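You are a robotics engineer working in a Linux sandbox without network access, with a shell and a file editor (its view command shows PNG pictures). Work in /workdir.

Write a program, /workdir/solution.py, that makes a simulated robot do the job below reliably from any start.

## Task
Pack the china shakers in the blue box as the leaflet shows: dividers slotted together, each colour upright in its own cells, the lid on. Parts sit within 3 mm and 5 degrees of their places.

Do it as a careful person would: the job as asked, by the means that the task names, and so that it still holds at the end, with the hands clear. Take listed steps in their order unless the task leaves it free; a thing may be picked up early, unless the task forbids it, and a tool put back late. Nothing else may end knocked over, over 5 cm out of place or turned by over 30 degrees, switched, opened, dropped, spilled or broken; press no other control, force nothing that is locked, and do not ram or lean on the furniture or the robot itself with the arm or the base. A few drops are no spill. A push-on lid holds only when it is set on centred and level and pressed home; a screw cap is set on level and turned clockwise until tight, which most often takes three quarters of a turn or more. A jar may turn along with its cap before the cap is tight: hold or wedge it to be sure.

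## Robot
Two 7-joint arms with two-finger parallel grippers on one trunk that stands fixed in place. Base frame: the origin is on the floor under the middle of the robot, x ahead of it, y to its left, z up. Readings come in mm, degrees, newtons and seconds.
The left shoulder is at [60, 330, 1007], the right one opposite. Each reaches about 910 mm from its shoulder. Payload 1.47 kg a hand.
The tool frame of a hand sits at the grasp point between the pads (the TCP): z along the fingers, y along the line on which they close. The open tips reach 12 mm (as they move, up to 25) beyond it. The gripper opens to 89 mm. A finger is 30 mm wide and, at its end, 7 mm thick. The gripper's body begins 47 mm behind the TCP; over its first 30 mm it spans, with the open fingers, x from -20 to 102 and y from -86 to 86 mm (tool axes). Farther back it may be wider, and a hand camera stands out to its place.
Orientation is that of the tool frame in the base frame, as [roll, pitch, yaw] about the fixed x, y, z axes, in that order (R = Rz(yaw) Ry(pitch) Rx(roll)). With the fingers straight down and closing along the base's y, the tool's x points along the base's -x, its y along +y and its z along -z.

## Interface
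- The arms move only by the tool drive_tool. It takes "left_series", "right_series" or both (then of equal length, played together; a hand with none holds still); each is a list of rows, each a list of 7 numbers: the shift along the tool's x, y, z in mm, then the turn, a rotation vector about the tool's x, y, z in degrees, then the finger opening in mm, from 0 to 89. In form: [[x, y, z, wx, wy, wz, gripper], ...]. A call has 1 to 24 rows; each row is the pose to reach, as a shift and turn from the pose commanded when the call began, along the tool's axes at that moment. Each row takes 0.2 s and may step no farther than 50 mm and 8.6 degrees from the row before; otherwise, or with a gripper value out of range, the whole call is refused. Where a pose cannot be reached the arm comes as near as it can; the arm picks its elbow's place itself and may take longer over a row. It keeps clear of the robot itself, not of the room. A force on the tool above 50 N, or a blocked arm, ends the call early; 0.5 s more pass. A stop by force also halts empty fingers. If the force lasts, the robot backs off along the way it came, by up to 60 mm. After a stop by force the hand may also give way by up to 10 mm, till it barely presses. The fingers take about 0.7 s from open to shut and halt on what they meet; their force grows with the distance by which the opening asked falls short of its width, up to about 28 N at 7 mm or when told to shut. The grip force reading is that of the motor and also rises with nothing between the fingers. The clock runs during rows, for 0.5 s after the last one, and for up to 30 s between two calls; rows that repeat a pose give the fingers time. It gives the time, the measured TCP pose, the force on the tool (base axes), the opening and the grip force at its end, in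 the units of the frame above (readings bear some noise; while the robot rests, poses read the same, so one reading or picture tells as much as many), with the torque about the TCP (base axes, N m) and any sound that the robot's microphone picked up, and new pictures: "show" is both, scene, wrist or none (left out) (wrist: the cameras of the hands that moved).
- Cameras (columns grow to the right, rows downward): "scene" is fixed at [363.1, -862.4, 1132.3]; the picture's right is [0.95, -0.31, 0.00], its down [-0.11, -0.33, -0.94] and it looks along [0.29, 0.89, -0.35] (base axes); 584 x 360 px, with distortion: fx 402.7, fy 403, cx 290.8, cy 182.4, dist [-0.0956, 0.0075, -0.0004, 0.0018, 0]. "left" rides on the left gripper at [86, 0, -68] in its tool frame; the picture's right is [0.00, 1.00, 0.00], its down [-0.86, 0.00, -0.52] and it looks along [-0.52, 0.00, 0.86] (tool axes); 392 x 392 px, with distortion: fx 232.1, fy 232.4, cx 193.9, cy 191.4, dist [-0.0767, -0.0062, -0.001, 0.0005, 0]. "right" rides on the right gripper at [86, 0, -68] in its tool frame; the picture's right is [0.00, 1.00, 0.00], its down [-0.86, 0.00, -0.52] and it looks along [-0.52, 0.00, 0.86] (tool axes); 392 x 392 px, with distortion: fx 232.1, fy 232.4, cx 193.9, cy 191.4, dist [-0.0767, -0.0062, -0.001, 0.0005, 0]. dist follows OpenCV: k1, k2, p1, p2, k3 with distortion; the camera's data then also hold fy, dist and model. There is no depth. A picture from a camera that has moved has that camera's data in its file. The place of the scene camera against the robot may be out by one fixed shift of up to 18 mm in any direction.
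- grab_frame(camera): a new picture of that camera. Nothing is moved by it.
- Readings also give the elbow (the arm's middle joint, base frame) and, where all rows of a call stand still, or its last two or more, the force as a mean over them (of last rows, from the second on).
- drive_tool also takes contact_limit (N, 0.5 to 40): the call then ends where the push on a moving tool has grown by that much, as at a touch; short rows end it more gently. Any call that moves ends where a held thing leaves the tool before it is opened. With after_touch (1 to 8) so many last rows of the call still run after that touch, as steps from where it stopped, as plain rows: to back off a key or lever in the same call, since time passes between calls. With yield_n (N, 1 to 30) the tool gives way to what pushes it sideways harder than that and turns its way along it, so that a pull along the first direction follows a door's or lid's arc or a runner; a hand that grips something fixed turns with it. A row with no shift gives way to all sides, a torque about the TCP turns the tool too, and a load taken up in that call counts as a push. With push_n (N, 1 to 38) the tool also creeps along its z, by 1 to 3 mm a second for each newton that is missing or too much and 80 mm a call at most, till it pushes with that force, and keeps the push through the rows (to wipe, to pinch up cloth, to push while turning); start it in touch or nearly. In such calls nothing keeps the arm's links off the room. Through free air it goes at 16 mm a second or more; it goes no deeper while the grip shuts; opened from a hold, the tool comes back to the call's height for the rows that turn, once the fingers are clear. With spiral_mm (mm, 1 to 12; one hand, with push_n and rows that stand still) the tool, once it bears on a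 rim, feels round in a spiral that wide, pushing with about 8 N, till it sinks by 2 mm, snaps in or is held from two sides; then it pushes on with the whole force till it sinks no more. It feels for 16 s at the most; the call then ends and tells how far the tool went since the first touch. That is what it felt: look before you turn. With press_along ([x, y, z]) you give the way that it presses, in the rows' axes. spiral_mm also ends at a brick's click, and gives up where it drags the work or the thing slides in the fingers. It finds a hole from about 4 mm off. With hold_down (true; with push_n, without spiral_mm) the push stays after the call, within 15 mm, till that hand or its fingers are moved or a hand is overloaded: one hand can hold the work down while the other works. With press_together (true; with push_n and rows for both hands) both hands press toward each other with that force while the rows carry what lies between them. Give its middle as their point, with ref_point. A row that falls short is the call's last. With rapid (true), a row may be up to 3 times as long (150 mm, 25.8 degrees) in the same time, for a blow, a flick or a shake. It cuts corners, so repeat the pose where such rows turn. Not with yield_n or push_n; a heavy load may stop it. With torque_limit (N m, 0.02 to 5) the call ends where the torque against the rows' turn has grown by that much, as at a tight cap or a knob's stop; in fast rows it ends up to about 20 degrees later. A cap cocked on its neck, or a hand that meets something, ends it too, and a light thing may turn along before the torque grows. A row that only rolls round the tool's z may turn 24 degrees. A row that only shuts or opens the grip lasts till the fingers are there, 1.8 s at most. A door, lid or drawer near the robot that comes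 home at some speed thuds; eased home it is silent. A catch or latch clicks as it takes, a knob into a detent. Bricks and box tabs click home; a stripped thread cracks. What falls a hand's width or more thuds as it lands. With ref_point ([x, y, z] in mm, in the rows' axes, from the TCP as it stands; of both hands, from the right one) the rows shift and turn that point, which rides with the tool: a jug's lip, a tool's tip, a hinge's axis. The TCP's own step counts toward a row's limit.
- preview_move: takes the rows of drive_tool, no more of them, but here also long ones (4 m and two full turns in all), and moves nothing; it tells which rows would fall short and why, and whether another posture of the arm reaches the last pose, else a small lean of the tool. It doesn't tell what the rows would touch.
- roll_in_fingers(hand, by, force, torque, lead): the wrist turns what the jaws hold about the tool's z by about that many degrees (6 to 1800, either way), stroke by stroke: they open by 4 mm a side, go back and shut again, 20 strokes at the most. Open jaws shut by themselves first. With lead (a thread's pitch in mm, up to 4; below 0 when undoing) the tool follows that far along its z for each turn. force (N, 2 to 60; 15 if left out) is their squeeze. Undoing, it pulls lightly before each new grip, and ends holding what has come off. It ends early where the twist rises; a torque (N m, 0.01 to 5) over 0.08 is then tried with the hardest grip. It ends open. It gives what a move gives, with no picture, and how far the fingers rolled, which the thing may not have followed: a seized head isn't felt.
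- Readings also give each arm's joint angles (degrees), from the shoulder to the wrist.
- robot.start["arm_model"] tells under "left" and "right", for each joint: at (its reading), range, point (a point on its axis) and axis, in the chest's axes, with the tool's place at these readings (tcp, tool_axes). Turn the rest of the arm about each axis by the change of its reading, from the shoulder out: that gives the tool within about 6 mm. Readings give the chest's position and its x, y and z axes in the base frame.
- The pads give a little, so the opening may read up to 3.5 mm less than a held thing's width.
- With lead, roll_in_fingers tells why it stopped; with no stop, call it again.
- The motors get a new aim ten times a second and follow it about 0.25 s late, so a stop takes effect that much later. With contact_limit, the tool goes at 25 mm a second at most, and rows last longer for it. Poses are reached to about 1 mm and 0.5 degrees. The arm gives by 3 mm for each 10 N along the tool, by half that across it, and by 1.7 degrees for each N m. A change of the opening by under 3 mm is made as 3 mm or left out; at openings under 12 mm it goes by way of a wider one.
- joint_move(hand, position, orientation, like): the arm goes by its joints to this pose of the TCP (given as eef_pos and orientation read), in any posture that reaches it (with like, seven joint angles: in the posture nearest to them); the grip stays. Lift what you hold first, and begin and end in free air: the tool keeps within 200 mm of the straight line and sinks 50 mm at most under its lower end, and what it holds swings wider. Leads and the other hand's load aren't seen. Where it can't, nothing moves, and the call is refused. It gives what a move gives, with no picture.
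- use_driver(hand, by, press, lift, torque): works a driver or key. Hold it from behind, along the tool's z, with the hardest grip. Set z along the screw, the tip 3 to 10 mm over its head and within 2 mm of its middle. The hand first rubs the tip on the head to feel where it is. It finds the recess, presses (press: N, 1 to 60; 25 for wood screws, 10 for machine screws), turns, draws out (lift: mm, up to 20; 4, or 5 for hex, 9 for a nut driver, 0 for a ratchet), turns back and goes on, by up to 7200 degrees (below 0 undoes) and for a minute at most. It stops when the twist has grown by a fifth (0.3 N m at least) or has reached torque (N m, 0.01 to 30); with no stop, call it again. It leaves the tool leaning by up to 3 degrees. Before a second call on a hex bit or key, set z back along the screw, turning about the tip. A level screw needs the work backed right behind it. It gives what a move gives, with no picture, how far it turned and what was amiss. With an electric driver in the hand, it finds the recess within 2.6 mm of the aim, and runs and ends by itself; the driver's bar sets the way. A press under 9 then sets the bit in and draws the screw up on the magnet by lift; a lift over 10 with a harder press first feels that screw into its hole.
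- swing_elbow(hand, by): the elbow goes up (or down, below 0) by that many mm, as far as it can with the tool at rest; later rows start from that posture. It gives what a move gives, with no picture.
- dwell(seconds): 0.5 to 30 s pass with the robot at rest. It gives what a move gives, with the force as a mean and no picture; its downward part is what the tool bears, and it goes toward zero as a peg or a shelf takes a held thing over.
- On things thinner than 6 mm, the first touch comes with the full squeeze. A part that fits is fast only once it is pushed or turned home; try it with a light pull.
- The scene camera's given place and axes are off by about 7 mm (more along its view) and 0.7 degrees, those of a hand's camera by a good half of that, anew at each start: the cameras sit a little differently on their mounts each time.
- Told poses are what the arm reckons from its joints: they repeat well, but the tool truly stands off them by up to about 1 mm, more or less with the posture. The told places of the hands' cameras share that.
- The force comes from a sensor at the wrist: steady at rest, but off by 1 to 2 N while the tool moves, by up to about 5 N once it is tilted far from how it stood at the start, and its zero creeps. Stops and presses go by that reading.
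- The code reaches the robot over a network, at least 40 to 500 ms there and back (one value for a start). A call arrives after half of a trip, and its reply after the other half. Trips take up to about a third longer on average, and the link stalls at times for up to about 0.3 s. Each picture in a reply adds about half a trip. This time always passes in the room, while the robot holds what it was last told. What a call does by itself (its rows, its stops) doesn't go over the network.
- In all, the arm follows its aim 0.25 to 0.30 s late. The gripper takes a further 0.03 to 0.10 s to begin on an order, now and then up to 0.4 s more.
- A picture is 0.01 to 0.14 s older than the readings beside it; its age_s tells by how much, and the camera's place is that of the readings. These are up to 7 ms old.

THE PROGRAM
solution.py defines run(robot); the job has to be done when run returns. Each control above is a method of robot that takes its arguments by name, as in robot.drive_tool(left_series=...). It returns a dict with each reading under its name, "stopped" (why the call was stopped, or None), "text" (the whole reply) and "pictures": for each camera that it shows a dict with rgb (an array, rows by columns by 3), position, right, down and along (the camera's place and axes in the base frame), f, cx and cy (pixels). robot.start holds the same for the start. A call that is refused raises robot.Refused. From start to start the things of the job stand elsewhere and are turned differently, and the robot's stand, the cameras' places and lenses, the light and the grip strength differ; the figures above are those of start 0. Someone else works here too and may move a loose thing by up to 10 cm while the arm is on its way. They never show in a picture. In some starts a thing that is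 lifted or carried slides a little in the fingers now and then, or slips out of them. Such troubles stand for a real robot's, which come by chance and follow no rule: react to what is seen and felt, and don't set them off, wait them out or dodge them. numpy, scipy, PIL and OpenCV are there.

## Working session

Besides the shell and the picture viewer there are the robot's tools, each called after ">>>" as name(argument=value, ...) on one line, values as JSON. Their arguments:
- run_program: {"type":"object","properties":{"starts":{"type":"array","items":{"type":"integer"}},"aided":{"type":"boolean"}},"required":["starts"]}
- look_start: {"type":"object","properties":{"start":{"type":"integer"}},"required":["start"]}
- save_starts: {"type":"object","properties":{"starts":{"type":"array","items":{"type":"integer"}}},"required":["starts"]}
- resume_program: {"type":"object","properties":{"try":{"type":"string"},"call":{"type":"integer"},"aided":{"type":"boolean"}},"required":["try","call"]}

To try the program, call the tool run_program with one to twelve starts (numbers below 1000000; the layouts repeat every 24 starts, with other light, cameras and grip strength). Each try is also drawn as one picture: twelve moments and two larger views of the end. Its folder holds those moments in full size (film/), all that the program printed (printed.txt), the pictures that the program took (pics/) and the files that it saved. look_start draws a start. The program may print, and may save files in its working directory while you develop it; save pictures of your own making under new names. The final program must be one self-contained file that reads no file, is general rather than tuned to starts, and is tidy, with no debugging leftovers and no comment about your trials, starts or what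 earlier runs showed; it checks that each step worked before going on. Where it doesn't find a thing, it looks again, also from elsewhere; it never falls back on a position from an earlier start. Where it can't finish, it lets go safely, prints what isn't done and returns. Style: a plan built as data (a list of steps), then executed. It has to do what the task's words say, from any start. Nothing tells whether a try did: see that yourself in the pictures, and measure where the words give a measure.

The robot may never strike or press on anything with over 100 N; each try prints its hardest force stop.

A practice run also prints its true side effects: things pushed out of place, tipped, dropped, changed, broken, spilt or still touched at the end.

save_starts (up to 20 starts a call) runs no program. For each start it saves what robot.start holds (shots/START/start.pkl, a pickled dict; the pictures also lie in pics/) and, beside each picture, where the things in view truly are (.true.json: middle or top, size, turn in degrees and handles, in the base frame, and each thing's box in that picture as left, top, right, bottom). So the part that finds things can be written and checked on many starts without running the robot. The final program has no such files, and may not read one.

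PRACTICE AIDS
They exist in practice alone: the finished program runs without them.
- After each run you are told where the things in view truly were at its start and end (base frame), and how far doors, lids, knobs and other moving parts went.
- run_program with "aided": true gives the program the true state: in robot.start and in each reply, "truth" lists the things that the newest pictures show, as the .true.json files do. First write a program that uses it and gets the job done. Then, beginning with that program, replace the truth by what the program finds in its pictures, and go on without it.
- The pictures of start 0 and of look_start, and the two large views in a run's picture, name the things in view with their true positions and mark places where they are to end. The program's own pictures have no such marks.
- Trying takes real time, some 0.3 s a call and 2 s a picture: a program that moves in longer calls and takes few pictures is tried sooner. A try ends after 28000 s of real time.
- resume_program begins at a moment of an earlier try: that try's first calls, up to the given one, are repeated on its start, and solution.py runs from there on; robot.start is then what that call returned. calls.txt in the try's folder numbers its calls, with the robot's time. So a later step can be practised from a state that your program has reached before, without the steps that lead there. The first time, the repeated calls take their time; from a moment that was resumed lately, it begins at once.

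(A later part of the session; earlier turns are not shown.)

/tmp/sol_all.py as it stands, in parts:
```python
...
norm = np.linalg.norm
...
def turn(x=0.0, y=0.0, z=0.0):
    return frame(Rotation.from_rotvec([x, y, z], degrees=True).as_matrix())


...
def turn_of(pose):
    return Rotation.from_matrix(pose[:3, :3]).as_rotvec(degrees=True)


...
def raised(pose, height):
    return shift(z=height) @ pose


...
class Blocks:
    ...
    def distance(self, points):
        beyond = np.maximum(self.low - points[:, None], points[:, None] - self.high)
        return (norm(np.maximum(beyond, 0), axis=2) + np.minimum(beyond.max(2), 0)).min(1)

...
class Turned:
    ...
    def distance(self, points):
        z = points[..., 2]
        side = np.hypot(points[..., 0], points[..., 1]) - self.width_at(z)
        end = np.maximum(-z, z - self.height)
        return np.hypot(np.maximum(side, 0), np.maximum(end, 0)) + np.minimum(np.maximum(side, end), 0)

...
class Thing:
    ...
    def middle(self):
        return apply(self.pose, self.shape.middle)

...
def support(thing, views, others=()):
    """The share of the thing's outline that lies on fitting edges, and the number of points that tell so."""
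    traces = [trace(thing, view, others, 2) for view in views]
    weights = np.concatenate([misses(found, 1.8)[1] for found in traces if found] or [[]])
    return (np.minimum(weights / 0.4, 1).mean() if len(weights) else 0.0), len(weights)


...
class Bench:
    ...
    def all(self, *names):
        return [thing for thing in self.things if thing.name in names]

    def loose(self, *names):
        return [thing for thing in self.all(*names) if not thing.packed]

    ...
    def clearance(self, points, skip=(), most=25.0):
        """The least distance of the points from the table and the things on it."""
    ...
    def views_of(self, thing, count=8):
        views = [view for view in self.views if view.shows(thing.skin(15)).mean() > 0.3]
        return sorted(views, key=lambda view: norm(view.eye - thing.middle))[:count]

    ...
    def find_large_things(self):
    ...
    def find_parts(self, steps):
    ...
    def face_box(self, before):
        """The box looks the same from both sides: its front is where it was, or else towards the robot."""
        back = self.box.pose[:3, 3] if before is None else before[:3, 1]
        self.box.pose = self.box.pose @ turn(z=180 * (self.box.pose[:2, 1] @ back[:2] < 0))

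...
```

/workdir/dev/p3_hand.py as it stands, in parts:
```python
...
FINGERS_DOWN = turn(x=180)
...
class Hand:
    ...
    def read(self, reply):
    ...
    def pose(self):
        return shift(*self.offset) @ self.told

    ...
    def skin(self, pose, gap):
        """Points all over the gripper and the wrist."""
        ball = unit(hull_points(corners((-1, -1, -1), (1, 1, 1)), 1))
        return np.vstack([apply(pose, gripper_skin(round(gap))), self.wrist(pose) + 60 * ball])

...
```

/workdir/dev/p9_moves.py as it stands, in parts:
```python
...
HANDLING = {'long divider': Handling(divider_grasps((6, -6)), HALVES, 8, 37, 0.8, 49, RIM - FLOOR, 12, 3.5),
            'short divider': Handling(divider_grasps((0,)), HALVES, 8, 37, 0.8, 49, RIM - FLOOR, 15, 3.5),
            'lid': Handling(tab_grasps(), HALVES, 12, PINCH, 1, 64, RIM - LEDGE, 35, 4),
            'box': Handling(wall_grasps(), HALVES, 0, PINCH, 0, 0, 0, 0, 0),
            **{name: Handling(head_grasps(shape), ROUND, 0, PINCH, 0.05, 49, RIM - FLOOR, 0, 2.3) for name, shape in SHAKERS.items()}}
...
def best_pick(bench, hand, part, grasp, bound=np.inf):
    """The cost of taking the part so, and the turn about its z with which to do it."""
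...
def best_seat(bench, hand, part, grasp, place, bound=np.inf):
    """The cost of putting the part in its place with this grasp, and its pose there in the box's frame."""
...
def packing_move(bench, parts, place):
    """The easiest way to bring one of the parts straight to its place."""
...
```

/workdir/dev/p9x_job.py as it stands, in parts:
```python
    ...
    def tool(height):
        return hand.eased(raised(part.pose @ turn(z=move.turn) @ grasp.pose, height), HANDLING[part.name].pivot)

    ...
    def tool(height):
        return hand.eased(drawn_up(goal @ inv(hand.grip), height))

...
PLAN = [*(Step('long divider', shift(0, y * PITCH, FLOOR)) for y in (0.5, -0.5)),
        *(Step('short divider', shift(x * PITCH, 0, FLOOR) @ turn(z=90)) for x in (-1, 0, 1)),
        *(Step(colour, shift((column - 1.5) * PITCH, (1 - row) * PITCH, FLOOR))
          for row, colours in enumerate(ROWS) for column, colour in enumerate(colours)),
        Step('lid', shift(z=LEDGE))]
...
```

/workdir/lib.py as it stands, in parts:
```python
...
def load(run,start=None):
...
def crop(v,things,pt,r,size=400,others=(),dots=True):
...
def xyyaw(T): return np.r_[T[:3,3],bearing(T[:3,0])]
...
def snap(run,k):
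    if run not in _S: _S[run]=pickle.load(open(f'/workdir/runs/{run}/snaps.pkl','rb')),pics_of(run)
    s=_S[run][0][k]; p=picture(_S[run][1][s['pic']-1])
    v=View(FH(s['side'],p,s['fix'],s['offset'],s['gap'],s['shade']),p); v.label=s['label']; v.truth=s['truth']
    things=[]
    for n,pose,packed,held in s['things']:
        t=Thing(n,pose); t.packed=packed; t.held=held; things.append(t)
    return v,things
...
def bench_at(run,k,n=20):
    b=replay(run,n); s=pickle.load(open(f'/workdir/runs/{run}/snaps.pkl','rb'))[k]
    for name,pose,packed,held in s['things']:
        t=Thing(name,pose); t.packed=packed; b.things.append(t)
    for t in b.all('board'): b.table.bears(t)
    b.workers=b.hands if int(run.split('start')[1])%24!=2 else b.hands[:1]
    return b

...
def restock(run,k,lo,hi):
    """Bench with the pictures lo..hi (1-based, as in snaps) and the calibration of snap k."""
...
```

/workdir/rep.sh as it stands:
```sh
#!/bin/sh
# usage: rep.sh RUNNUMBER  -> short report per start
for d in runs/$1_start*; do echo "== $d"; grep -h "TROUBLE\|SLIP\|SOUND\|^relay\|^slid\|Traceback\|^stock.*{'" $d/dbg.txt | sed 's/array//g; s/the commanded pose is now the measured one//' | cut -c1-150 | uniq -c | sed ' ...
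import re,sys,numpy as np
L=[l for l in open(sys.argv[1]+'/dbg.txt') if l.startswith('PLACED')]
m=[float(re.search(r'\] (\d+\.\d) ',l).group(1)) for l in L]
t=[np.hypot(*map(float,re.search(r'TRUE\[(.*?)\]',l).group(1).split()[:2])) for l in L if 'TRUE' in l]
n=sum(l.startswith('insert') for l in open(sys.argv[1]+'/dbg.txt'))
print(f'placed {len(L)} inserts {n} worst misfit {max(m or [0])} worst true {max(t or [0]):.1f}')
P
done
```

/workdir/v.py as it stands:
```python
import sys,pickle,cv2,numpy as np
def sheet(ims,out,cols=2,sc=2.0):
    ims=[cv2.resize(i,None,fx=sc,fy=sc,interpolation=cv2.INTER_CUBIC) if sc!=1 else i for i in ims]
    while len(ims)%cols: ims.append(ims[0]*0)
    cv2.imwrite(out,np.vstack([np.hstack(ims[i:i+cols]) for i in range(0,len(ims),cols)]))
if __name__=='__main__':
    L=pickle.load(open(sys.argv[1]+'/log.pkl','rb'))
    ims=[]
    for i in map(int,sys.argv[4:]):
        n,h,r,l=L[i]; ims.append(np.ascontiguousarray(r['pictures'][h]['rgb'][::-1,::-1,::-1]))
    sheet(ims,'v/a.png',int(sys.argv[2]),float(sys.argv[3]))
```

>>> run_program(starts=[60,62,68,35,24,26,27], aided=true)

```text
start 60: the program ran to its end; ended at 2228 s after 1061 calls; force stops 0; side effects: none; picture: runs/020_start60/film.png
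truly, at the start (base frame, mm): blue shaker box middle [632.0, 154.0, 763.0], turned -77.0 degrees; long divider middle [765.0, -170.0, 768.0], turned -90.0 degrees; long divider middle [798.0, -170.0, 768.0], turned -90.0 degrees; short divider middle [554.0, 439.0, 768.0], turned -85.0 degrees; short divider middle [584.0, 442.0, 768.0], turned -85.0 degrees; short divider middle [614.0, 444.0, 768.0], turned -85.0 degrees; red china shaker middle [862.0, -148.0, 771.0], turned 94.0 degrees; red china shaker middle [569.0, -98.0, 779.0], turned -15.0 degrees; yellow china shaker middle [707.0, -227.0, 779.0], turned 4.0 degrees; yellow china shaker middle [644.0, -137.0, 779.0], turned -90.0 degrees; blue china shaker middle [530.0, -209.0, 775.0], turned -28.0 degrees; blue china shaker middle [642.0, 8.0, 755.0], turned -167.0 degrees; green china shaker middle [557.0, 38.0, 756.0], turned -169.0 degrees; green china shaker middle [869.0, -243.0, 771.0], turned 14.0 degrees; white china shaker middle [769.0, 21.0, 757.0], turned -158.0 degrees; white china shaker middle [644.0, -203.0, 779.0], turned -90.0 degrees
truly, at the end (base frame, mm): blue shaker box middle [601.0, 109.0, 763.0], turned -89.0 degrees; long divider middle [626.0, 110.0, 764.0], turned -89.0 degrees; long divider middle [576.0, 109.0, 764.0], turned -89.0 degrees; short divider middle [600.0, 159.0, 764.0], turned -179.0 degrees; short divider middle [601.0, 110.0, 764.0], turned -179.0 degrees; short divider middle [602.0, 60.0, 764.0], turned 1.0 degrees; red china shaker middle [650.0, 135.0, 775.0], turned 139.0 degrees; red china shaker middle [649.0, 183.0, 775.0], turned 17.0 degrees; yellow china shaker middle [651.0, 36.0, 775.0], turned 50.0 degrees; yellow china shaker middle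 [650.0, 84.0, 775.0], turned -58.0 degrees; blue china shaker middle [599.0, 184.0, 775.0], turned -10.0 degrees; blue china shaker middle [602.0, 134.0, 775.0], turned 47.0 degrees; green china shaker middle [602.0, 86.0, 775.0], turned 88.0 degrees; green china shaker middle [604.0, 37.0, 775.0], turned 105.0 degrees; white china shaker middle [551.0, 182.0, 775.0], turned 31.0 degrees; white china shaker middle [552.0, 133.0, 775.0], turned -14.0 degrees
the right hand did not arrive (stopped in row 4 (right hand): the held thing left the tool; the commanded pose is now the measured one)
the box is not where it should be
no long divider can be brought to its place
the right hand did not arrive (stopped in row 6 (right hand): the held thing left the tool; the commanded pose is now the measured one)
something is in the way over the short divider
something is in the way over the short divider
something is in the way over the short divider
something is in the way over the short divider
the right hand did not arrive (stopped in row 5 (right hand): the held thing left the tool; the commanded pose is now the measured one)
Not done: black, black, lid

start 62: the program ran to its end; ended at 1960 s after 788 calls; force stops 0; side effects: none; picture: runs/020_start62/film.png
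truly, at the start (base frame, mm): blue shaker box middle [597.0, 114.0, 763.0], turned 105.0 degrees; long divider middle [765.0, -220.0, 768.0], turned -90.0 degrees; long divider middle [798.0, -220.0, 768.0], turned -90.0 degrees; short divider middle [547.0, 386.0, 768.0], turned -90.0 degrees; short divider middle [577.0, 387.0, 768.0], turned -90.0 degrees; short divider middle [607.0, 387.0, 768.0], turned -90.0 degrees; red china shaker middle [848.0, -162.0, 771.0], turned 62.0 degrees; red china shaker middle [562.0, -104.0, 779.0], turned -180.0 degrees; yellow china shaker middle [708.0, -253.0, 779.0], turned -90.0 degrees; yellow china shaker middle [652.0, -210.0, 779.0], turned -10.0 degrees; blue china shaker middle [580.0, -253.0, 779.0], turned -90.0 degrees; blue china shaker middle [730.0, -39.0, 755.0], turned -1.0 degrees; green china shaker middle [639.0, -17.0, 756.0], turned -9.0 degrees; green china shaker middle [851.0, -240.0, 771.0], turned 1.0 degrees; white china shaker middle [580.0, -187.0, 779.0], turned -90.0 degrees; white china shaker middle [719.0, -330.0, 779.0], turned -56.0 degrees
truly, at the end (base frame, mm): blue shaker box middle [598.0, 114.0, 763.0], turned 105.0 degrees; long divider middle [623.0, 120.0, 764.0], turned -75.0 degrees; long divider middle [574.0, 108.0, 764.0], turned -75.0 degrees; short divider middle [586.0, 162.0, 764.0], turned -165.0 degrees; short divider middle [599.0, 114.0, 764.0], turned -166.0 degrees; short divider middle [611.0, 66.0, 764.0], turned -165.0 degrees; red china shaker middle [640.0, 151.0, 775.0], turned 76.0 degrees; red china shaker middle [627.0, 196.0, 775.0], turned -120.0 degrees; yellow china shaker middle [664.0, 54.0, 775.0], turned -31.0 degrees; yellow china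 shaker middle [650.0, 103.0, 775.0], turned 5.0 degrees; blue china shaker middle [580.0, 185.0, 775.0], turned -15.0 degrees; blue china shaker middle [592.0, 138.0, 775.0], turned 172.0 degrees; green china shaker middle [605.0, 90.0, 775.0], turned -50.0 degrees; green china shaker middle [618.0, 43.0, 775.0], turned 92.0 degrees; white china shaker middle [533.0, 173.0, 775.0], turned -76.0 degrees; white china shaker middle [545.0, 125.0, 775.0], turned -1.0 degrees
the right hand did not arrive (stopped in row 6 (right hand): the held thing left the tool; the commanded pose is now the measured one)
the black is not where it should be
The box is packed and closed.

start 68: the program ran to its end; ended at 1571 s after 780 calls; force stops 0; side effects: none; picture: runs/020_start68/film.png
truly, at the start (base frame, mm): blue shaker box middle [674.0, 95.0, 763.0], turned 108.0 degrees; long divider middle [765.0, -220.0, 768.0], turned -90.0 degrees; long divider middle [798.0, -220.0, 768.0], turned -90.0 degrees; short divider middle [560.0, 390.0, 768.0], turned -90.0 degrees; short divider middle [590.0, 390.0, 768.0], turned -90.0 degrees; short divider middle [620.0, 390.0, 768.0], turned -90.0 degrees; red china shaker middle [644.0, -319.0, 779.0], turned -90.0 degrees; red china shaker middle [509.0, -43.0, 759.0], turned -136.0 degrees; yellow china shaker middle [708.0, -253.0, 779.0], turned -90.0 degrees; yellow china shaker middle [644.0, -187.0, 779.0], turned -90.0 degrees; blue china shaker middle [557.0, -254.0, 779.0], turned 13.0 degrees; blue china shaker middle [790.0, -406.0, 755.0], turned 5.0 degrees; green china shaker middle [691.0, -38.0, 765.0], turned 76.0 degrees; green china shaker middle [708.0, -319.0, 779.0],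 turned -90.0 degrees; white china shaker middle [580.0, -187.0, 779.0], turned -90.0 degrees; white china shaker middle [644.0, -253.0, 779.0], turned -90.0 degrees
truly, at the end (base frame, mm): blue shaker box middle [628.0, 64.0, 763.0], turned 107.0 degrees; long divider middle [652.0, 70.0, 764.0], turned -73.0 degrees; long divider middle [604.0, 55.0, 764.0], turned 107.0 degrees; short divider middle [614.0, 110.0, 764.0], turned -163.0 degrees; short divider middle [628.0, 63.0, 764.0], turned -163.0 degrees; short divider middle [642.0, 16.0, 764.0], turned -163.0 degrees; red china shaker middle [667.0, 101.0, 775.0], turned -69.0 degrees; red china shaker middle [652.0, 148.0, 775.0], turned -152.0 degrees; yellow china shaker middle [695.0, 7.0, 775.0], turned -29.0 degrees; yellow china shaker middle [681.0, 54.0, 775.0], turned -74.0 degrees; blue china shaker middle [607.0, 134.0, 775.0], turned -13.0 degrees; blue china shaker middle [621.0, 87.0, 775.0], turned 116.0 degrees; green china shaker middle [636.0, 40.0, 775.0], turned -126.0 degrees; green china shaker middle [649.0, -7.0, 775.0], turned -73.0 degrees; white china shaker middle [560.0, 119.0, 775.0], turned -72.0 degrees; white china shaker middle [575.0, 73.0, 775.0], turned -40.0 degrees
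the right hand did not arrive (stopped in row 7 (right hand): the held thing left the tool; the commanded pose is now the measured one)
The box is packed and closed.

start 35: the program ran to its end; ended at 1420 s after 712 calls; force stops 0; side effects: none; picture: runs/020_start35/film.png
truly, at the start (base frame, mm): blue shaker box middle [644.0, 158.0, 763.0], turned -86.0 degrees; long divider middle [765.0, -170.0, 768.0], turned -90.0 degrees; long divider middle [798.0, -170.0, 768.0], turned -90.0 degrees; short divider middle [560.0, 440.0, 768.0], turned -90.0 degrees; short divider middle [590.0, 440.0, 768.0], turned -90.0 degrees; short divider middle [620.0, 440.0, 768.0], turned -90.0 degrees; red china shaker middle [696.0, -292.0, 779.0], turned -135.0 degrees; red china shaker middle [508.0, 2.0, 759.0], turned -131.0 degrees; yellow china shaker middle [708.0, -203.0, 779.0], turned -90.0 degrees; yellow china shaker middle [644.0, -137.0, 779.0], turned -90.0 degrees; blue china shaker middle [566.0, -219.0, 779.0], turned -100.0 degrees; blue china shaker middle [703.0, -47.0, 779.0], turned -66.0 degrees; green china shaker middle [656.0, 21.0, 756.0], turned 144.0 degrees; green china shaker middle [854.0, -161.0, 771.0], turned 51.0 degrees; white china shaker middle [795.0, -353.0, 757.0], turned 6.0 degrees; white china shaker middle [644.0, -203.0, 779.0], turned -90.0 degrees
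truly, at the end (base frame, mm): blue shaker box middle [599.0, 111.0, 763.0], turned -86.0 degrees; long divider middle [624.0, 113.0, 764.0], turned -86.0 degrees; long divider middle [574.0, 109.0, 764.0], turned -86.0 degrees; short divider middle [596.0, 160.0, 764.0], turned -176.0 degrees; short divider middle [599.0, 111.0, 764.0], turned -176.0 degrees; short divider middle [603.0, 61.0, 764.0], turned -176.0 degrees; red china shaker middle [646.0, 139.0, 775.0], turned -101.0 degrees; red china shaker middle [643.0, 188.0, 775.0], turned 144.0 degrees; yellow china shaker middle [654.0, 39.0, 775.0], turned -25.0 degrees; yellow china shaker middle [649.0, 89.0, 775.0], turned -55.0 degrees; blue china shaker middle [594.0, 184.0, 775.0], turned -96.0 degrees; blue china shaker middle [597.0, 135.0, 775.0], turned -92.0 degrees; green china shaker middle [601.0, 88.0, 775.0], turned -95.0 degrees; green china shaker middle [604.0, 38.0, 775.0], turned 25.0 degrees; white china shaker middle [548.0, 131.0, 775.0], turned -7.0 degrees; white china shaker middle [545.0, 180.0, 775.0], turned -86.0 degrees
The box is packed and closed.

start 24: the program ran to its end; ended at 1483 s after 759 calls; force stops 0; side effects: none; picture: runs/020_start24/film.png
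truly, at the start (base frame, mm): blue shaker box middle [685.0, 63.0, 763.0], turned 86.0 degrees; long divider middle [770.0, -221.0, 768.0], turned -91.0 degrees; long divider middle [803.0, -222.0, 768.0], turned -91.0 degrees; short divider middle [554.0, 385.0, 768.0], turned -82.0 degrees; short divider middle [584.0, 389.0, 768.0], turned -82.0 degrees; short divider middle [614.0, 393.0, 768.0], turned -82.0 degrees; red china shaker middle [647.0, -318.0, 779.0], turned -91.0 degrees; red china shaker middle [499.0, -78.0, 759.0], turned 84.0 degrees; yellow china shaker middle [712.0, -253.0, 779.0], turned -91.0 degrees; yellow china shaker middle [868.0, -199.0, 771.0], turned -88.0 degrees; blue china shaker middle [584.0, -250.0, 779.0], turned -91.0 degrees; blue china shaker middle [715.0, -121.0, 779.0], turned -91.0 degrees; green china shaker middle [652.0, -150.0, 779.0], turned 161.0 degrees; green china shaker middle [726.0, -344.0, 779.0], turned -169.0 degrees; white china shaker middle [574.0, -180.0, 779.0], turned 158.0 degrees; white china shaker middle [648.0, -252.0, 779.0], turned -91.0 degrees
truly, at the end (base frame, mm): blue shaker box middle [656.0, 47.0, 763.0], turned 86.0 degrees; long divider middle [681.0, 45.0, 764.0], turned -94.0 degrees; long divider middle [631.0, 48.0, 764.0], turned -94.0 degrees; short divider middle [659.0, 96.0, 764.0], turned -4.0 degrees; short divider middle [656.0, 46.0, 764.0], turned -4.0 degrees; short divider middle [652.0, -3.0, 764.0], turned -4.0 degrees; red china shaker middle [706.0, 67.0, 775.0], turned -64.0 degrees; red china shaker middle [708.0, 117.0, 775.0], turned 71.0 degrees; yellow china shaker middle [702.0, 18.0, 775.0], turned -50.0 degrees; yellow china shaker middle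 [700.0, -31.0, 775.0], turned -31.0 degrees; blue china shaker middle [661.0, 120.0, 775.0], turned -80.0 degrees; blue china shaker middle [657.0, 71.0, 775.0], turned -95.0 degrees; green china shaker middle [654.0, 22.0, 775.0], turned 143.0 degrees; green china shaker middle [651.0, -26.0, 775.0], turned -173.0 degrees; white china shaker middle [612.0, 123.0, 775.0], turned 153.0 degrees; white china shaker middle [608.0, 74.0, 775.0], turned -65.0 degrees
the black is not where it should be
The box is packed and closed.

start 26: the program ran to its end; ended at 1113 s after 561 calls; force stops 0; side effects: none; picture: runs/020_start26/film.png
truly, at the start (base frame, mm): blue shaker box middle [465.0, 467.0, 763.0], turned 159.0 degrees; long divider middle [752.0, 307.0, 768.0], turned -44.0 degrees; long divider middle [775.0, 330.0, 768.0], turned -44.0 degrees; short divider middle [181.0, 605.0, 768.0], turned -48.0 degrees; short divider middle [204.0, 625.0, 768.0], turned -48.0 degrees; short divider middle [226.0, 645.0, 768.0], turned -48.0 degrees; red china shaker middle [739.0, 151.0, 779.0], turned -44.0 degrees; red china shaker middle [512.0, 251.0, 779.0], turned -51.0 degrees; yellow china shaker middle [748.0, 261.0, 779.0], turned -131.0 degrees; yellow china shaker middle [825.0, 399.0, 771.0], turned -33.0 degrees; blue china shaker middle [647.0, 151.0, 779.0], turned -44.0 degrees; blue china shaker middle [596.0, 365.0, 775.0], turned 51.0 degrees; green china shaker middle [597.0, 289.0, 779.0], turned -44.0 degrees; green china shaker middle [801.0, 181.0, 779.0], turned 48.0 degrees; white china shaker middle [599.0, 197.0, 779.0], turned -44.0 degrees; white china shaker middle [691.0, 197.0, 779.0], turned -44.0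 degrees
truly, at the end (base frame, mm): blue shaker box middle [465.0, 467.0, 763.0], turned 160.0 degrees; long divider middle [456.0, 443.0, 764.0], turned -20.0 degrees; long divider middle [474.0, 490.0, 764.0], turned -21.0 degrees; short divider middle [465.0, 467.0, 764.0], turned -111.0 degrees; short divider middle [419.0, 484.0, 764.0], turned -111.0 degrees; short divider middle [511.0, 449.0, 764.0], turned -111.0 degrees; red china shaker middle [461.0, 520.0, 775.0], turned 41.0 degrees; red china shaker middle [412.0, 538.0, 775.0], turned -57.0 degrees; yellow china shaker middle [505.0, 504.0, 775.0], turned -108.0 degrees; yellow china shaker middle [551.0, 487.0, 775.0], turned -38.0 degrees; blue china shaker middle [442.0, 475.0, 775.0], turned -5.0 degrees; blue china shaker middle [397.0, 492.0, 775.0], turned 60.0 degrees; green china shaker middle [488.0, 459.0, 775.0], turned -20.0 degrees; green china shaker middle [534.0, 441.0, 775.0], turned 117.0 degrees; white china shaker middle [378.0, 446.0, 775.0], turned -4.0 degrees; white china shaker middle [424.0, 429.0, 775.0], turned -4.0 degrees
The box is packed and closed.

start 27: the program ran to its end; ended at 2018 s after 886 calls; force stops 0; side effects: sh white1 broken; picture: runs/020_start27/film.png
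truly, at the start (base frame, mm): blue shaker box middle [647.0, 79.0, 763.0], turned 92.0 degrees; long divider middle [743.0, -229.0, 768.0], turned -94.0 degrees; long divider middle [776.0, -231.0, 768.0], turned -94.0 degrees; short divider middle [560.0, 390.0, 768.0], turned -90.0 degrees; short divider middle [590.0, 390.0, 768.0], turned -90.0 degrees; short divider middle [620.0, 390.0, 768.0], turned -90.0 degrees; red china shaker middle [875.0, -305.0, 771.0], turned 172.0 degrees; red china shaker middle [546.0, -109.0, 779.0], turned 109.0 degrees; yellow china shaker middle [684.0, -258.0, 779.0], turned -94.0 degrees; yellow china shaker middle [625.0, -187.0, 779.0], turned -94.0 degrees; blue china shaker middle [538.0, -237.0, 779.0], turned -104.0 degrees; blue china shaker middle [717.0, -73.0, 775.0], turned -65.0 degrees; green china shaker middle [612.0, -98.0, 779.0], turned -9.0 degrees; green china shaker middle [679.0, -323.0, 779.0], turned -94.0 degrees; white china shaker middle [561.0, -182.0, 779.0], turned -94.0 degrees; white china shaker middle [596.0, -295.0, 779.0], turned -133.0 degrees
truly, at the end (base frame, mm): blue shaker box middle [650.0, 79.0, 763.0], turned 91.0 degrees; long divider middle [675.0, 79.0, 764.0], turned -88.0 degrees; long divider middle [625.0, 78.0, 764.0], turned -88.0 degrees; short divider middle [649.0, 128.0, 764.0], turned -178.0 degrees; short divider middle [650.0, 78.0, 764.0], turned -178.0 degrees; short divider middle [651.0, 29.0, 764.0], turned -178.0 degrees; red china shaker middle [699.0, 105.0, 775.0], turned 173.0 degrees; red china shaker middle [697.0, 153.0, 775.0], turned 155.0 degrees; yellow china shaker middle [700.0, 6.0, 775.0], turned -48.0 degrees; yellow china shaker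 middle [699.0, 55.0, 775.0], turned -94.0 degrees; blue china shaker middle [649.0, 152.0, 775.0], turned -42.0 degrees; blue china shaker middle [649.0, 103.0, 775.0], turned -90.0 degrees; green china shaker middle [651.0, 55.0, 775.0], turned -39.0 degrees; green china shaker middle [653.0, 4.0, 775.0], turned -93.0 degrees; white china shaker middle [599.0, 151.0, 775.0], turned -93.0 degrees; white china shaker middle [-5912.0, 6111.0, -59974.0], turned -26.0 degrees
the right hand did not arrive (stopped in row 7 (right hand): the held thing left the tool; the commanded pose is now the measured one)
no white is to be seen
no white is to be seen
no white is to be seen
no white is to be seen
no white is to be seen
no white is to be seen
no white is to be seen
no white is to be seen
Not done: white, black, black, lid
```

```bash
cd /workdir; ./rep.sh 020 | cut -c1-120; grep -B8 -A3 "held thing left" runs/020_start27/dbg.txt | cut -c1-170
```

```text
== runs/020_start24
relay red (([661.3, 235.3, 742.9]), 9)
relay black (([573.5, -475.3, 763.2]), 99)
relay black (([595.3, -118.7, 750.3]), 9)
slid None [-0.4 -1.1 1.2] [686. 63. 739.9 -93.7] [654. 47. 739.9 -93.7]
TROUBLE the black is not where it should be
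placed 21 inserts 21 worst misfit 1.5 worst true 1.8
== runs/020_start26
relay red (([640., 440., 740.]), 0)
relay blue (([600., 380., 740.]), 0)
placed 18 inserts 18 worst misfit 0.7 worst true 2.7
== runs/020_start27
relay blue (([660., -60., 740.]), 0)
relay black (([593.4, -435.3, 763.1]), 99)
relay black (([657.6, 295.8, 750.3]), 9)
TROUBLE the right hand did not arrive (stopped in row 7 (right hand): the held thing left the tool; )
SOUND heard: crash
stock 22 13 {'white': 1} 993.4
stock 9 15 {'white': 1} 1021.0
stock 3 18 {'white': 1} 1041.1
TROUBLE no white is to be seen
stock 22 13 {'white': 1} 1123.4
stock 9 15 {'white': 1} 1149.6
stock 3 18 {'white': 1} 1170.2
TROUBLE no white is to be seen
stock 22 13 {'white': 1} 1252.3
stock 9 15 {'white': 1} 1278.8
stock 3 18 {'white': 1} 1299.6
TROUBLE no white is to be seen
stock 22 13 {'white': 1} 1385.0
stock 9 16 {'white': 1} 1418.1
stock 3 18 {'white': 1} 1438.8
TROUBLE no white is to be seen
stock 22 13 {'white': 1} 1522.3
stock 9 15 {'white': 1} 1552.3
stock 3 18 {'white': 1} 1574.0
TROUBLE no white is to be seen
stock 22 13 {'white': 1} 1661.1
stock 9 16 {'white': 1} 1693.4
stock 3 18 {'white': 1} 1714.8
TROUBLE no white is to be seen
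stock 22 13 {'white': 1} 1797.6
stock 9 16 {'white': 1} 1826.9
stock 3 18 {'white': 1} 1848.7
TROUBLE no white is to be seen
stock 22 13 {'white': 1} 1931.9
stock 9 16 {'white': 1} 1964.1
stock 3 18 {'white': 1} 1991.8
TROUBLE no white is to be seen
placed 14 inserts 15 worst misfit 0.6 worst true 2.0
== runs/020_start35
relay red (([615.8, -62.4, 750.9]), 9)
relay black (([593.5, -344.7, 763.3]), 99)
relay black (([575.3, -121.3, 750.3]), 9)
relay white (([593.2, -344.5, 759.3]), 94)
relay white (([795.3, 118.7, 742.9]), 9)
relay green (([650.2, -400. , 763.8]), 103)
relay green (([620. , -264.8, 749.9]), 9)
slid None [0.1 0.2 0.5] [645.3 158.9 739.9 -85.6] [597.3 110.9 739.9 -85.6]
placed 18 inserts 18 worst misfit 0.7 worst true 2.3
== runs/020_start60
relay blue (([620., -80., 748.]), 0)
relay green None
relay black (([650.8, -380. , 761.7]), 97)
relay black (([578.7, -164.7, 750.3]), 9)
relay blue (([675.3, 558.7, 750.9]), 9)
relay white (([593.2, -355.5, 759.3]), 94)
relay white (([575.3, -241.3, 750.9]), 9)
TROUBLE the right hand did not arrive (stopped in row 4 (right hand): the held thing left the tool; )
relay green None
relay white (([575.3, -241.3, 750.9]), 9)
slid None [0.1 0.1 0.4] [630.6 154.9 739.7 -77.2] [678.6 90.9 739.7 -89.2]
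relay green (([620. , -410.1, 763.8]), 103)
relay green (([615.3, 258.7, 741.9]), 9)
TROUBLE the box is not where it should be
TROUBLE no long divider can be brought to its place
TROUBLE the right hand did not arrive (stopped in row 6 (right hand): the held thing left the tool; )
      4 TROUBLE something is in the way over the short divider
TROUBLE the right hand did not arrive (stopped in row 5 (right hand): the held thing left the tool; )
placed 15 inserts 15 worst misfit 0.8 worst true 2.3
== runs/020_start62
relay black (([650.7, -400. , 762.]), 97)
relay black (([641.3, -324.7, 750.3]), 9)
TROUBLE the right hand did not arrive (stopped in row 6 (right hand): the held thing left the tool; )
relay green (([640. , -289.7, 770.6]), 102)
relay green (([635.3, -321.3, 749.9]), 9)
relay black (([641.3, -415.3, 742.3]), 9)
relay blue (([681.3, -35.3, 742.9]), 9)
TROUBLE the black is not where it should be
placed 20 inserts 20 worst misfit 0.9 worst true 2.1
== runs/020_start68
relay blue (([600., -120., 748.]), 0)
relay red (([660. , 555.2, 742.9]), 9)
relay blue (([593.4, -455.4, 759.4]), 98)
relay blue (([595.3, 221.3, 742.9]), 9)
relay green (([640., 500., 748.]), 0)
slid None [-0.3 0. 0.3] [673.3 96.2 740. -72.2] [625.3 64.2 740. -72.2]
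TROUBLE the right hand did not arrive (stopped in row 7 (right hand): the held thing left the tool; )
placed 21 inserts 23 worst misfit 1.2 worst true 1.6
PLACED white [0.3 -0.1 0.6] [0. 0.1 0.] 0.2 TRUE[0.2 -0.5 0.] t0 912.1
clasp right white [594.7 -293.9 779.4] 0 lean [-0. -0.] spin -4 cost 13.6 912.1
#173 see white [594.7 -294. 779.7] 0 0.92 151 true[1.3 -1. -0.7] t0
#174 see white [594.6 -294.2 780.1] 0 0.95 147 true[1.4 -0.8 -1.1] t0
#175 see white [594.7 -294.3 780.4] 1 0.89 145 true[1.3 -0.7 -1.4] t0
shut 29.7 29.6 [0.7 0.1 -0.8] [0.1 -0.3 -0.3] F [-0.2 0. -0.1]
#176 grip white [0. 0. 0.5] [-0. 0. 0.] 0.92 true[0.9 -0.3 -1.6] t0
insert white (0, 0) lean [0.1 0.2] spin 8 slack 11
TROUBLE the right hand did not arrive (stopped in row 7 (right hand): the held thing left the tool; the commanded pose is now the measured one)
SOUND heard: crash
stock 22 13 {'white': 1} 993.4
stock 9 15 {'white': 1} 1021.0
```

```bash
cd /workdir; grep -n -B6 "TROUBLE something\|TROUBLE no long\|TROUBLE the box" runs/020_start60/dbg.txt | cut -c1-170 | head -70; grep -h -B4 "TROUBLE the black is" runs/020_start24/dbg.txt runs/020_start62/dbg.txt | cut -c1-170
```

```text
140-box_way [677.3 90.4 739.9 -89.] [613.3 90.4 739.9 -89.] []
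141-clasp right box [677.3 90.4 762.9] 0 lean [-0. 0.] spin -26 cost 0.0 775.5
142-#66 measure_box [1.3 0.1 0.3 -0.] 0.71 186 true[0.4 -0.5 -0.2] t0 y0.0
143-#67 see box [678.6 90.5 763.2] 0 0.71 186 true[0.4 -0.5 -0.2] t0 y0.0
144-#68 measure_box [-2.2 0.7 0.2 1.1] 0.14 160 true[-75.3 18.8 -0.4] t0 y-1.1
145-#69 see box [678.6 90.5 763.2] 0 0.09 162 true[-77.6 19.5 -0.2] t0 y0.0
146:TROUBLE the box is not where it should be
--
149-box_way [599.4 110.6 739.6 -89.] [] []
150-box_way [599.4 110.6 739.6 -89.] [] []
151-box_way [599.4 110.6 739.6 -89.] [] []
152-box_way [599.4 110.6 739.6 -89.] [] []
153-box_way [599.4 110.6 739.6 -89.] [] []
154-box_way [599.4 110.6 739.6 -89.] [] []
155:TROUBLE no long divider can be brought to its place
--
258-PLACED short divider [-0.3 0.3 0.2] [-0.2 0. 0.3] 0.2 TRUE[0. 0. 0.] t0 1312.6
259-#125 see short divider [611.6 444.5 767.6] 0 0.86 340 true[1.4 -0.5 0.4] t0 y0.0
260-clasp left short divider [611.6 444.5 767.6] 0 lean [-0.4 0.1] spin 83 cost 19.0 1323.7
261-#126 see short divider [611.7 444.7 767.7] 0 0.7 102 true[1.3 -0.7 0.3] t0 y-0.1
262-#127 see short divider [611.8 444.6 768.1] 0 0.64 102 true[1.2 -0.6 -0.1] t0 y-0.1
263-ease row 3 (left hand): F changed by as much [0.5 0.5 25.1] 0.2 F [0.1 0.5 0.2] gap 14.0
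264:TROUBLE something is in the way over the short divider
--
266-stock 22 14 {} 1403.2
267-#128 see short divider [611.6 444.7 767.9] 0 0.85 366 true[1.4 -0.7 0.1] t0 y0.0
268-clasp left short divider [611.6 444.7 767.9] 0 lean [-0.3 0.] spin -97 cost 20.1 1433.8
269-#129 see short divider [611.9 444.9 767.9] 0 0.76 102 true[1.1 -0.9 0.1] t0 y0.2
270-#130 see short divider [611.8 444.9 768.] 0 0.77 102 true[1.2 -0.9 -0.] t0 y0.1
271-ease row 3 (left hand): F changed by as much [0.5 0.5 25.4] 0.2 F [0.2 0.4 0.3] gap 14.0
272:TROUBLE something is in the way over the short divider
--
274-stock 22 14 {} 1512.5
275-#131 see short divider [611.5 444.6 768.] 0 0.85 426 true[1.5 -0.6 -0.] t0 y0.0
276-clasp left short divider [611.5 444.6 768.] 0 lean [-0.2 -0.1] spin 83 cost 25.5 1545.6
277-#132 see short divider [611.8 444.6 768.2] 0 0.76 102 true[1.2 -0.6 -0.2] t0 y-0.2
278-#133 see short divider [611.9 444.6 768.6] 0 0.67 102 true[1.1 -0.6 -0.6] t0 y-0.1
279-ease row 4 (left hand): F changed by as much [0.9 0.7 24.8] 0.2 F [-0.3 0.9 0.9] gap 14.0
280:TROUBLE something is in the way over the short divider
--
283-stock 22 14 {} 1632.1
284-#134 see short divider [611.5 444.5 768.1] 0 0.84 426 true[1.5 -0.5 -0.1] t0 y0.0
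285-clasp left short divider [611.5 444.5 768.1] 0 lean [-1.7 16.] spin 84 cost 24.1 1665.1
286-#135 see short divider [611.6 444.3 768.1] 0 0.82 97 true[1.4 -0.3 -0.1] t0 y0.0
287-#136 see short divider [611.8 444.2 768.3] 0 0.75 102 true[1.2 -0.2 -0.3] t0 y-0.0
288-ease row 5 (left hand): F changed by as much [0.1 0.5 19.5] 0.3 F [0.2 0.7 0.] gap 14.0
289:TROUBLE something is in the way over the short divider
#235 see black [605.3 27.1 775.] 0 0.54 138 
PLACED black [-0.5 1.4 0.1] [-0. 0. -0.] 0.6  1205.2
clasp right black [714.4 -187.3 780.] 0 lean [0. 0.] spin 3 cost 15.8 1205.2
#236 see black [714.6 -186.7 780.] 0 0.26 152 
TROUBLE the black is not where it should be
--
#214 see black [558.8 75.7 775.5] 0 0.64 134 
PLACED black [-0.3 -2. -0.] [0.1 0.2 -0.] 0.9  1564.6
clasp right black [709.2 -188.1 779.6] 0 lean [-0. 0.] spin 3 cost 15.9 1564.6
#215 see black [705.2 -187.7 779.6] 0 0.17 138 
TROUBLE the black is not where it should be
```

```bash
cd /workdir; python3 - <<'P'
import glob,re,pickle,numpy as np
np.set_printoptions(precision=0,suppress=True)
jobs=0;lifts=0
for d in sorted(glob.glob('runs/01[5-9]_*')+glob.glob('runs/02*')):
    try: L=open(d+'/dbg.txt').read().split('\n'); S=pickle.load(open(d+'/snaps.pkl','rb'))
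    except Exception: continue
    lifts+=sum(l.startswith('shut') for l in L)
    for i,l in enumerate(L):
        if 'held thing left' in l and (l.startswith('TROUBLE') or l.startswith('SLIP')):
            c=next(x for x in L[i::-1] if x.startswith('clasp')); j=max(k for k in range(i) if L[k].startswith('clasp'))
            name=re.match(r'clasp \w+ ([a-z ]+) \[',c).group(1); pos=re.search(r'\[(.*?)\] (\d+)',c)
            phase='first14' if l.startswith('SLIP') else 'travel' if any(x.startswith('insert') for x in L[j:i]) else 'lift?'
            before=max(int(m.group(1)) for x in L[:i] for m in [re.match(r'#(\d+)',x)] if m)
            out=''
            if before+1<len(S):
                A,B=S[before]['things'],S[before+1]['things']
                for n,p,_,_ in B:
                    if n not in('leaflet','board') and not any(n==m and np.linalg.norm(p[:3,3]-q[:3,3])<6 and p[:3,2]@q[:3,2]>.98 and not h for m,q,_,h in A): out+=f' {n}{p[:3,3]}t{np.degrees(np.arccos(min(1,p[2,2]))):.0f}'
            print(d[5:],name,pos.group(1),'t'+pos.group(2),phase,re.search(r'row \d+',l).group(0),'->',out,'CRASH' if any('crash' in x for x in L[i:i+3]) else '')
print(lifts)
P
```

```text
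016_start61 short divider 552.3 380.7 767.3 t0 lift? row 6 ->  short divider[552. 382. 747.]t1 
016_start61 black 545.7 -310.1 778.8 t0 lift? row 6 ->  CRASH
017_start74 red 512.4 250.4 778.5 t0 lift? row 6 ->  red[496. 273. 760.]t90 
017_start74 short divider 204.7 624.8 768.8 t0 lift? row 5 ->  short divider[204. 624. 748.]t0 
018_start60 green 621.8 -340. 756. t102 lift? row 6 ->  green[ 580. -343.  763.]t103 
018_start62 yellow 709.2 -254.3 779.8 t0 lift? row 6 ->  green[ 640. -347.  774.]t104 black[ 694. -476.  742.]t0 yellow[ 707. -257.  749.]t0 
018_start62 yellow 706.3 -257. 779.4 t0 lift? row 6 ->  yellow[ 704. -261.  749.]t0 
018_start62 blue 581.5 -254.2 779.7 t0 first14 row 5 ->  
018_start66 red 683.9 -323.7 778.8 t0 lift? row 5 ->  red[ 684. -334.  748.]t0 
018_start66 blue 660. -120.3 779.9 t0 first14 row 5 ->  
018_start68 blue 640.3 -420. 755.3 t96 lift? row 5 ->  blue[ 613. -401.  759.]t97 
018_start68 blue 641.3 -419.5 755.3 t96 lift? row 5 ->  
019_start33 black 596.2 51.4 774.6 t0 lift? row 6 ->  black[591.  54. 744.]t0 
020_start27 white 594.7 -293.9 779.4 t0 travel row 7 ->  CRASH
020_start60 white 621. -339.7 757.3 t94 lift? row 4 ->  white[ 587. -354.  762.]t95 
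020_start60 long divider 764. -169.3 768.2 t1 lift? row 6 ->  long divider[ 764. -167.  748.]t0 
020_start60 black 578. -164. 778.8 t0 lift? row 5 ->  
020_start62 black 619.2 -400. 759.1 t96 lift? row 6 ->  black[ 697. -402.  763.]t97 
020_start68 blue 599.9 -120.4 779.1 t0 travel row 7 ->  blue[602. 130. 744.]t0 
615
```

```bash
cd /workdir; export OMP_NUM_THREADS=1; cat > t.py <<'P'
from lib import *
ims=[]
for run,k,name in (('020_start24',236,'black'),('020_start62',215,'black'),('020_start60',127,'short divider')):
    v,th=snap(run,k); t=min((t for t in th if t.name==name and not t.packed),key=lambda t:norm(t.middle-v.eye))
    ims.append(crop(v,[t],t.middle,60 if name=='black' else 120,400,th))
    if name!='black': print([(u.name,u.middle.round()) for u in th if norm(u.middle-t.middle)<220], v.tool[:3,3])
sheet(ims,'v/a.png',3,1)
P
python3 t.py; grep -n "black\|TROUBLE" runs/020_start24/dbg.txt | tail -42 | cut -c1-120 | grep "PLACED\|check\|TROUBLE\|clasp"; grep "^check" runs/020_start24/dbg.txt | cut -c1-60 | awk '$3>0.9'
```

```text
[('board', array([672., 451., 744.])), ('lid', array([739., 403., 782.])), ('short divider', array([612., 445., 768.])), ('blue', array([683., 561., 779.])), ('green', array([618., 260., 772.]))] [612.23 444.99 815.8 ]
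432:PLACED black [-0.5 1.4 0.1] [-0. 0. -0.] 0.6  1205.2
433:clasp right black [714.4 -187.3 780.] 0 lean [0. 0.] spin 3 cost 15.8 1205.2
435:TROUBLE the black is not where it should be
441:clasp right black [658.8 -202.3 778.6] 0 lean [-0. 0.] spin 3 cost 14.7 1280.7
464:PLACED black [1. -1.4 0.1] [0. 0. -0.] 0.7  1333.5
489:check black 0.41 
491:check black 1.34 
492:clasp left black [604.4 -22.4 775.2] 0 lean [0.3 0.] spin -16 cost 16.2 1350.1
509:PLACED black [0.9 1.4 -0.] [0.1 0.1 -0.] 0.7  1393.0
532:check black 0.5 
534:check black 0.79 
check black 1.34 
```

View /workdir/v/a.png

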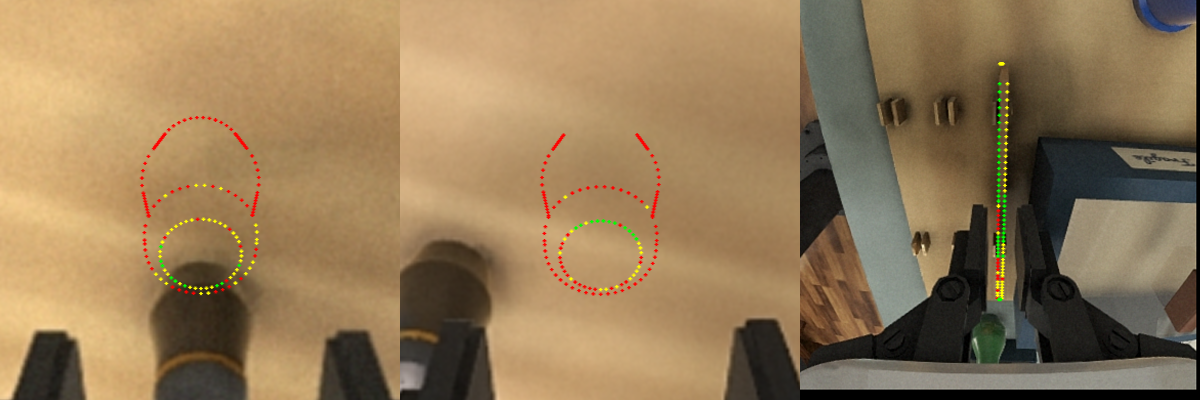

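```bash
cd /workdir; export OMP_NUM_THREADS=1; sed -n '290,300p' runs/020_start60/dbg.txt | cut -c1-150; sed -n '147,149p;156,162p' runs/020_start60/dbg.txt | cut -c1-150; cat > t.py <<'P'
from lib import *
run='020_start60'
S=pickle.load(open(f'/workdir/runs/{run}/snaps.pkl','rb'))
for k in (0,70,127,130,133,136,139):
    print(k,[(n,xyyaw(p),turn_of(p)[:2]) for n,p,_,_ in S[k]['things'] if n=='lid'])
b=bench_at(run,127); v,th=snap(run,127); h=b.hands[0]
for d in (0,5,10,20,30): print(d,b.all('lid')[0].distance(h.skin(raised(v.tool,-d),14)).min())
b=bench_at(run,70)
print([(t.name,t.middle.round()) for t in b.things if t.middle[0]>690 and t.middle[1]<0])
for p in b.loose('long divider'):
    for g in HANDLING['long divider'].grasps[:7]:
        print(p.middle.round(),round(turn_of(g.pose@FINGERS_DOWN)[1]),best_pick(b,b.hands[1],p,g),best_seat(b,b.hands[1],p,g,PLAN[0].place)[0])
P
python3 t.py
```

```text
elbow 82 45 [-4. 31. 54. 84. -32. 58. -82.] [10. 24. 33. 85. -17. 54. -90.] [-25.9 -25.9 14.] [1.2 0.1]
elbow -83 -63 [-38. -38. 26. 150. 31. 32. 78.] [-32. -36. 20. 151. 23. 30. 83.] [-7. 19.9 3.9] [0.3 0.1]
stock 22 14 {} 1747.6
#137 see short divider [611.3 444.5 767.8] 1 0.86 380 true[1.7 -0.5 0.2] t0 y0.0
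clasp left short divider [611.3 444.5 767.8] 1 lean [-2.3 16.2] spin -96 cost 23.8 1778.7
#138 see short divider [612. 444.8 767.7] 1 0.78 129 true[1. -0.8 0.3] t0 y-0.1
#139 see short divider [611.9 444.8 767.6] 1 0.7 118 true[1.1 -0.8 0.4] t0 y0.0
#140 see short divider [611.9 444.8 767.9] 0 0.73 118 true[1.1 -0.8 0.1] t0 y0.0
shut 2.8 3 [-0. 0. -0.5] [0.2 0.2 -0.2] F [0.3 0.5 -0.2]
#141 grip short divider [-0.3 -0.2 2.2] [0.3 0.3 0.3] 0.56 true[0.4 -1.8 1.7] t1 y0.5
insert short divider (0, 0) lean [-16.5 -0.6] spin 28 slack 30
stock 22 13 {} 836.2
box_way [599.4 110.6 739.6 -89.] [] []
box_way [599.4 110.6 739.6 -89.] [] []
elbow 74 40 [21. -29. -26. 127. -12. 79. 12.] [7. -26. -15. 127. -7. 78. 6.] [4.3 -33.8 6.] [1.2 0.2]
stock 22 14 {} 932.2
box_way [599.4 110.7 739.9 -89.] [] []
elbow -72 -25 [-14. 41. 42. 74. -30. 64. -74.] [3. 35. 16. 75. -10. 59. -84.] [-15.1 44. 16.1] [0.1 0.1]
#70 see long divider [764. -169.3 768.2] 1 0.83 452 true[1. -0.7 -0.2] t0 y0.0
clasp right long divider [764. -169.3 768.2] 1 lean [0.1 8.7] spin 77 cost 17.3 978.5
#71 see long divider [764.4 -168.2 768.1] 1 0.79 139 true[0.6 -1.8 -0.1] t0 y0.1
0 [('lid', array([739.45, 402.7 , 748.19,   2.2 ]), array([-0.02,  0.1 ]))]
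70 [('lid', array([739.35, 402.66, 748.02,   2.23]), array([0.05, 0.13]))]
127 [('lid', array([739.42, 402.75, 748.47,   2.23]), array([-0.13, -0.01]))]
130 [('lid', array([738.72, 402.85, 748.04,   2.32]), array([0.1 , 0.16]))]
133 [('lid', array([738.88, 402.83, 748.26,   2.31]), array([-0. ,  0.1]))]
136 [('lid', array([738.94, 402.86, 748.02,   2.28]), array([-0.03,  0.03]))]
139 [('lid', array([739.29, 402.97, 748.31,   2.31]), array([0.08, 0.15]))]
0 5.585323554263638
5 0.5853362219590252
10 -1.180217753411398
20 -1.247107032613826
30 -1.3139963118161404
[('long divider', array([ 764., -169.,  768.])), ('long divider', array([ 797., -169.,  767.])), ('green', array([ 868., -242.,  772.])), ('black', array([ 707., -136.,  779.])), ('yellow', array([ 706., -226.,  779.])), ('red', array([ 860., -148.,  771.]))]
[ 764. -169.  768.] -24 (np.float64(3.074595485444909), 0) 2.6144899620402646
[ 764. -169.  768.] -16 (np.float64(2.563968688975449), 0) 1.1913623717454094
[ 764. -169.  768.] -8 (np.float64(1.7285637007958603), 0) 0.33729663989037206
[ 764. -169.  768.] 0 (np.float64(2.3194692740625875), 0) 4.474930871560569
[ 764. -169.  768.] 8 (np.float64(2.12780847878952), 180) 2.0330033871253104
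[ 764. -169.  768.] 16 (np.float64(2.711609713817465), 180) 2.876309671500896
[ 764. -169.  768.] 24 (np.float64(3.433942343842233), 180) 4.286286453372016
[ 797. -169.  767.] -24 (np.float64(7.736068607662218), 0) 2.6144899620402646
[ 797. -169.  767.] -16 (np.float64(6.664404371206128), 0) 1.1913623717454094
[ 797. -169.  767.] -8 (np.float64(6.908268007177334), 0) 0.33729663989037206
[ 797. -169.  767.] 0 (np.float64(8.140285597447557), 180) 4.474930871560569
[ 797. -169.  767.] 8 (np.float64(6.856941395110745), 180) 2.0330033871253104
[ 797. -169.  767.] 16 (np.float64(6.761893585927278), 180) 2.876309671500896
[ 797. -169.  767.] 24 (np.float64(8.108257807529213), 180) 4.286286453372016
```

```bash
cd /workdir; export OMP_NUM_THREADS=1; cat > t.py <<'P'
from lib import *
run='020_start60'
S=pickle.load(open(f'/workdir/runs/{run}/snaps.pkl','rb'))
b=bench_at(run,125); h=b.hands[0]; p=b.loose('short divider')[0]; print(xyyaw(p.pose),turn_of(p.pose))
for g in HANDLING['short divider'].grasps:
    c,a=best_pick(b,h,p,g); T=p.pose@turn(z=a or 0)@g.pose
    print(c,a,g.opening,T[:3,3],b.all('lid')[0].distance(h.skin(T,g.opening)).min(),b.clearance(h.skin(T,g.opening),[p]))
b=restock(run,69,S[69]['pic']+1,S[69]['pic']+13)
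b.find_large_things(); b.face_box(None); b.find_parts(PLAN[:1])
for t in b.things: print(t.name,t.middle.round(),round(t.tilt),round(support(t,b.views_of(t),b.things)[0],2),end='; ')
print(packing_move(b,b.loose('long divider'),PLAN[0].place).cost)
P
python3 t.py
```

```text
[611.45 444.51 747.63  94.98] [ 0.36  0.23 94.98]
8.840264012386788 180 14.0 [611.02 452.76 792.36] -0.5197396435631845 -0.5197396435631845
7.609657697304206 180 14.0 [611.3  449.36 790.77] -0.5960968209408293 -0.5960968209408293
6.929804794262294 180 14.0 [611.53 446.57 788.64] -0.6231236133301081 -0.6231236133301081
6.7172887186166985 0 14.0 [611.7  444.47 786.12] -0.7362119669941194 -0.7362119669941194
6.6416126412653265 0 14.0 [611.53 446.57 788.64] -0.6231236133302218 -0.6231236133302218
7.29968826202477 0 14.0 [611.3  449.36 790.77] -0.5960968209408293 -0.5960968209408293
8.505746238143049 0 14.0 [611.02 452.76 792.36] -0.5197396435631845 -0.5197396435631845
box [599. 111. 763.] 0 0.93; leaflet [1036.  191.  837.] 60 1.0; board [ 679. -170.  745.] 0 0.93; board [672. 451. 744.] 0 0.75; lid [739. 403. 781.] 0 0.88; long divider [ 797. -170.  767.] 0 0.84; short divider [582. 443. 768.] 0 0.87; short divider [553. 440. 767.] 0 0.86; short divider [612. 445. 768.] 0 0.84; long divider [ 780. -170.  767.] 0 0.45; green [618. 260. 771.] 0 0.92; blue [683. 561. 779.] 0 0.9; black [ 707. -136.  779.] 0 0.9; black [ 579. -164.  779.] 0 0.9; white [ 575. -239.  781.] 0 0.88; green [ 867. -242.  771.] 0 0.91; white [ 643. -202.  780.] 0 0.87; red [568. -97. 778.] 0 0.87; blue [619. -81. 779.] 0 0.85; yellow [ 706. -226.  779.] 0 0.84; yellow [ 643. -136.  779.] 0 0.83; red [ 861. -148.  770.] 0 0.71; inf
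```

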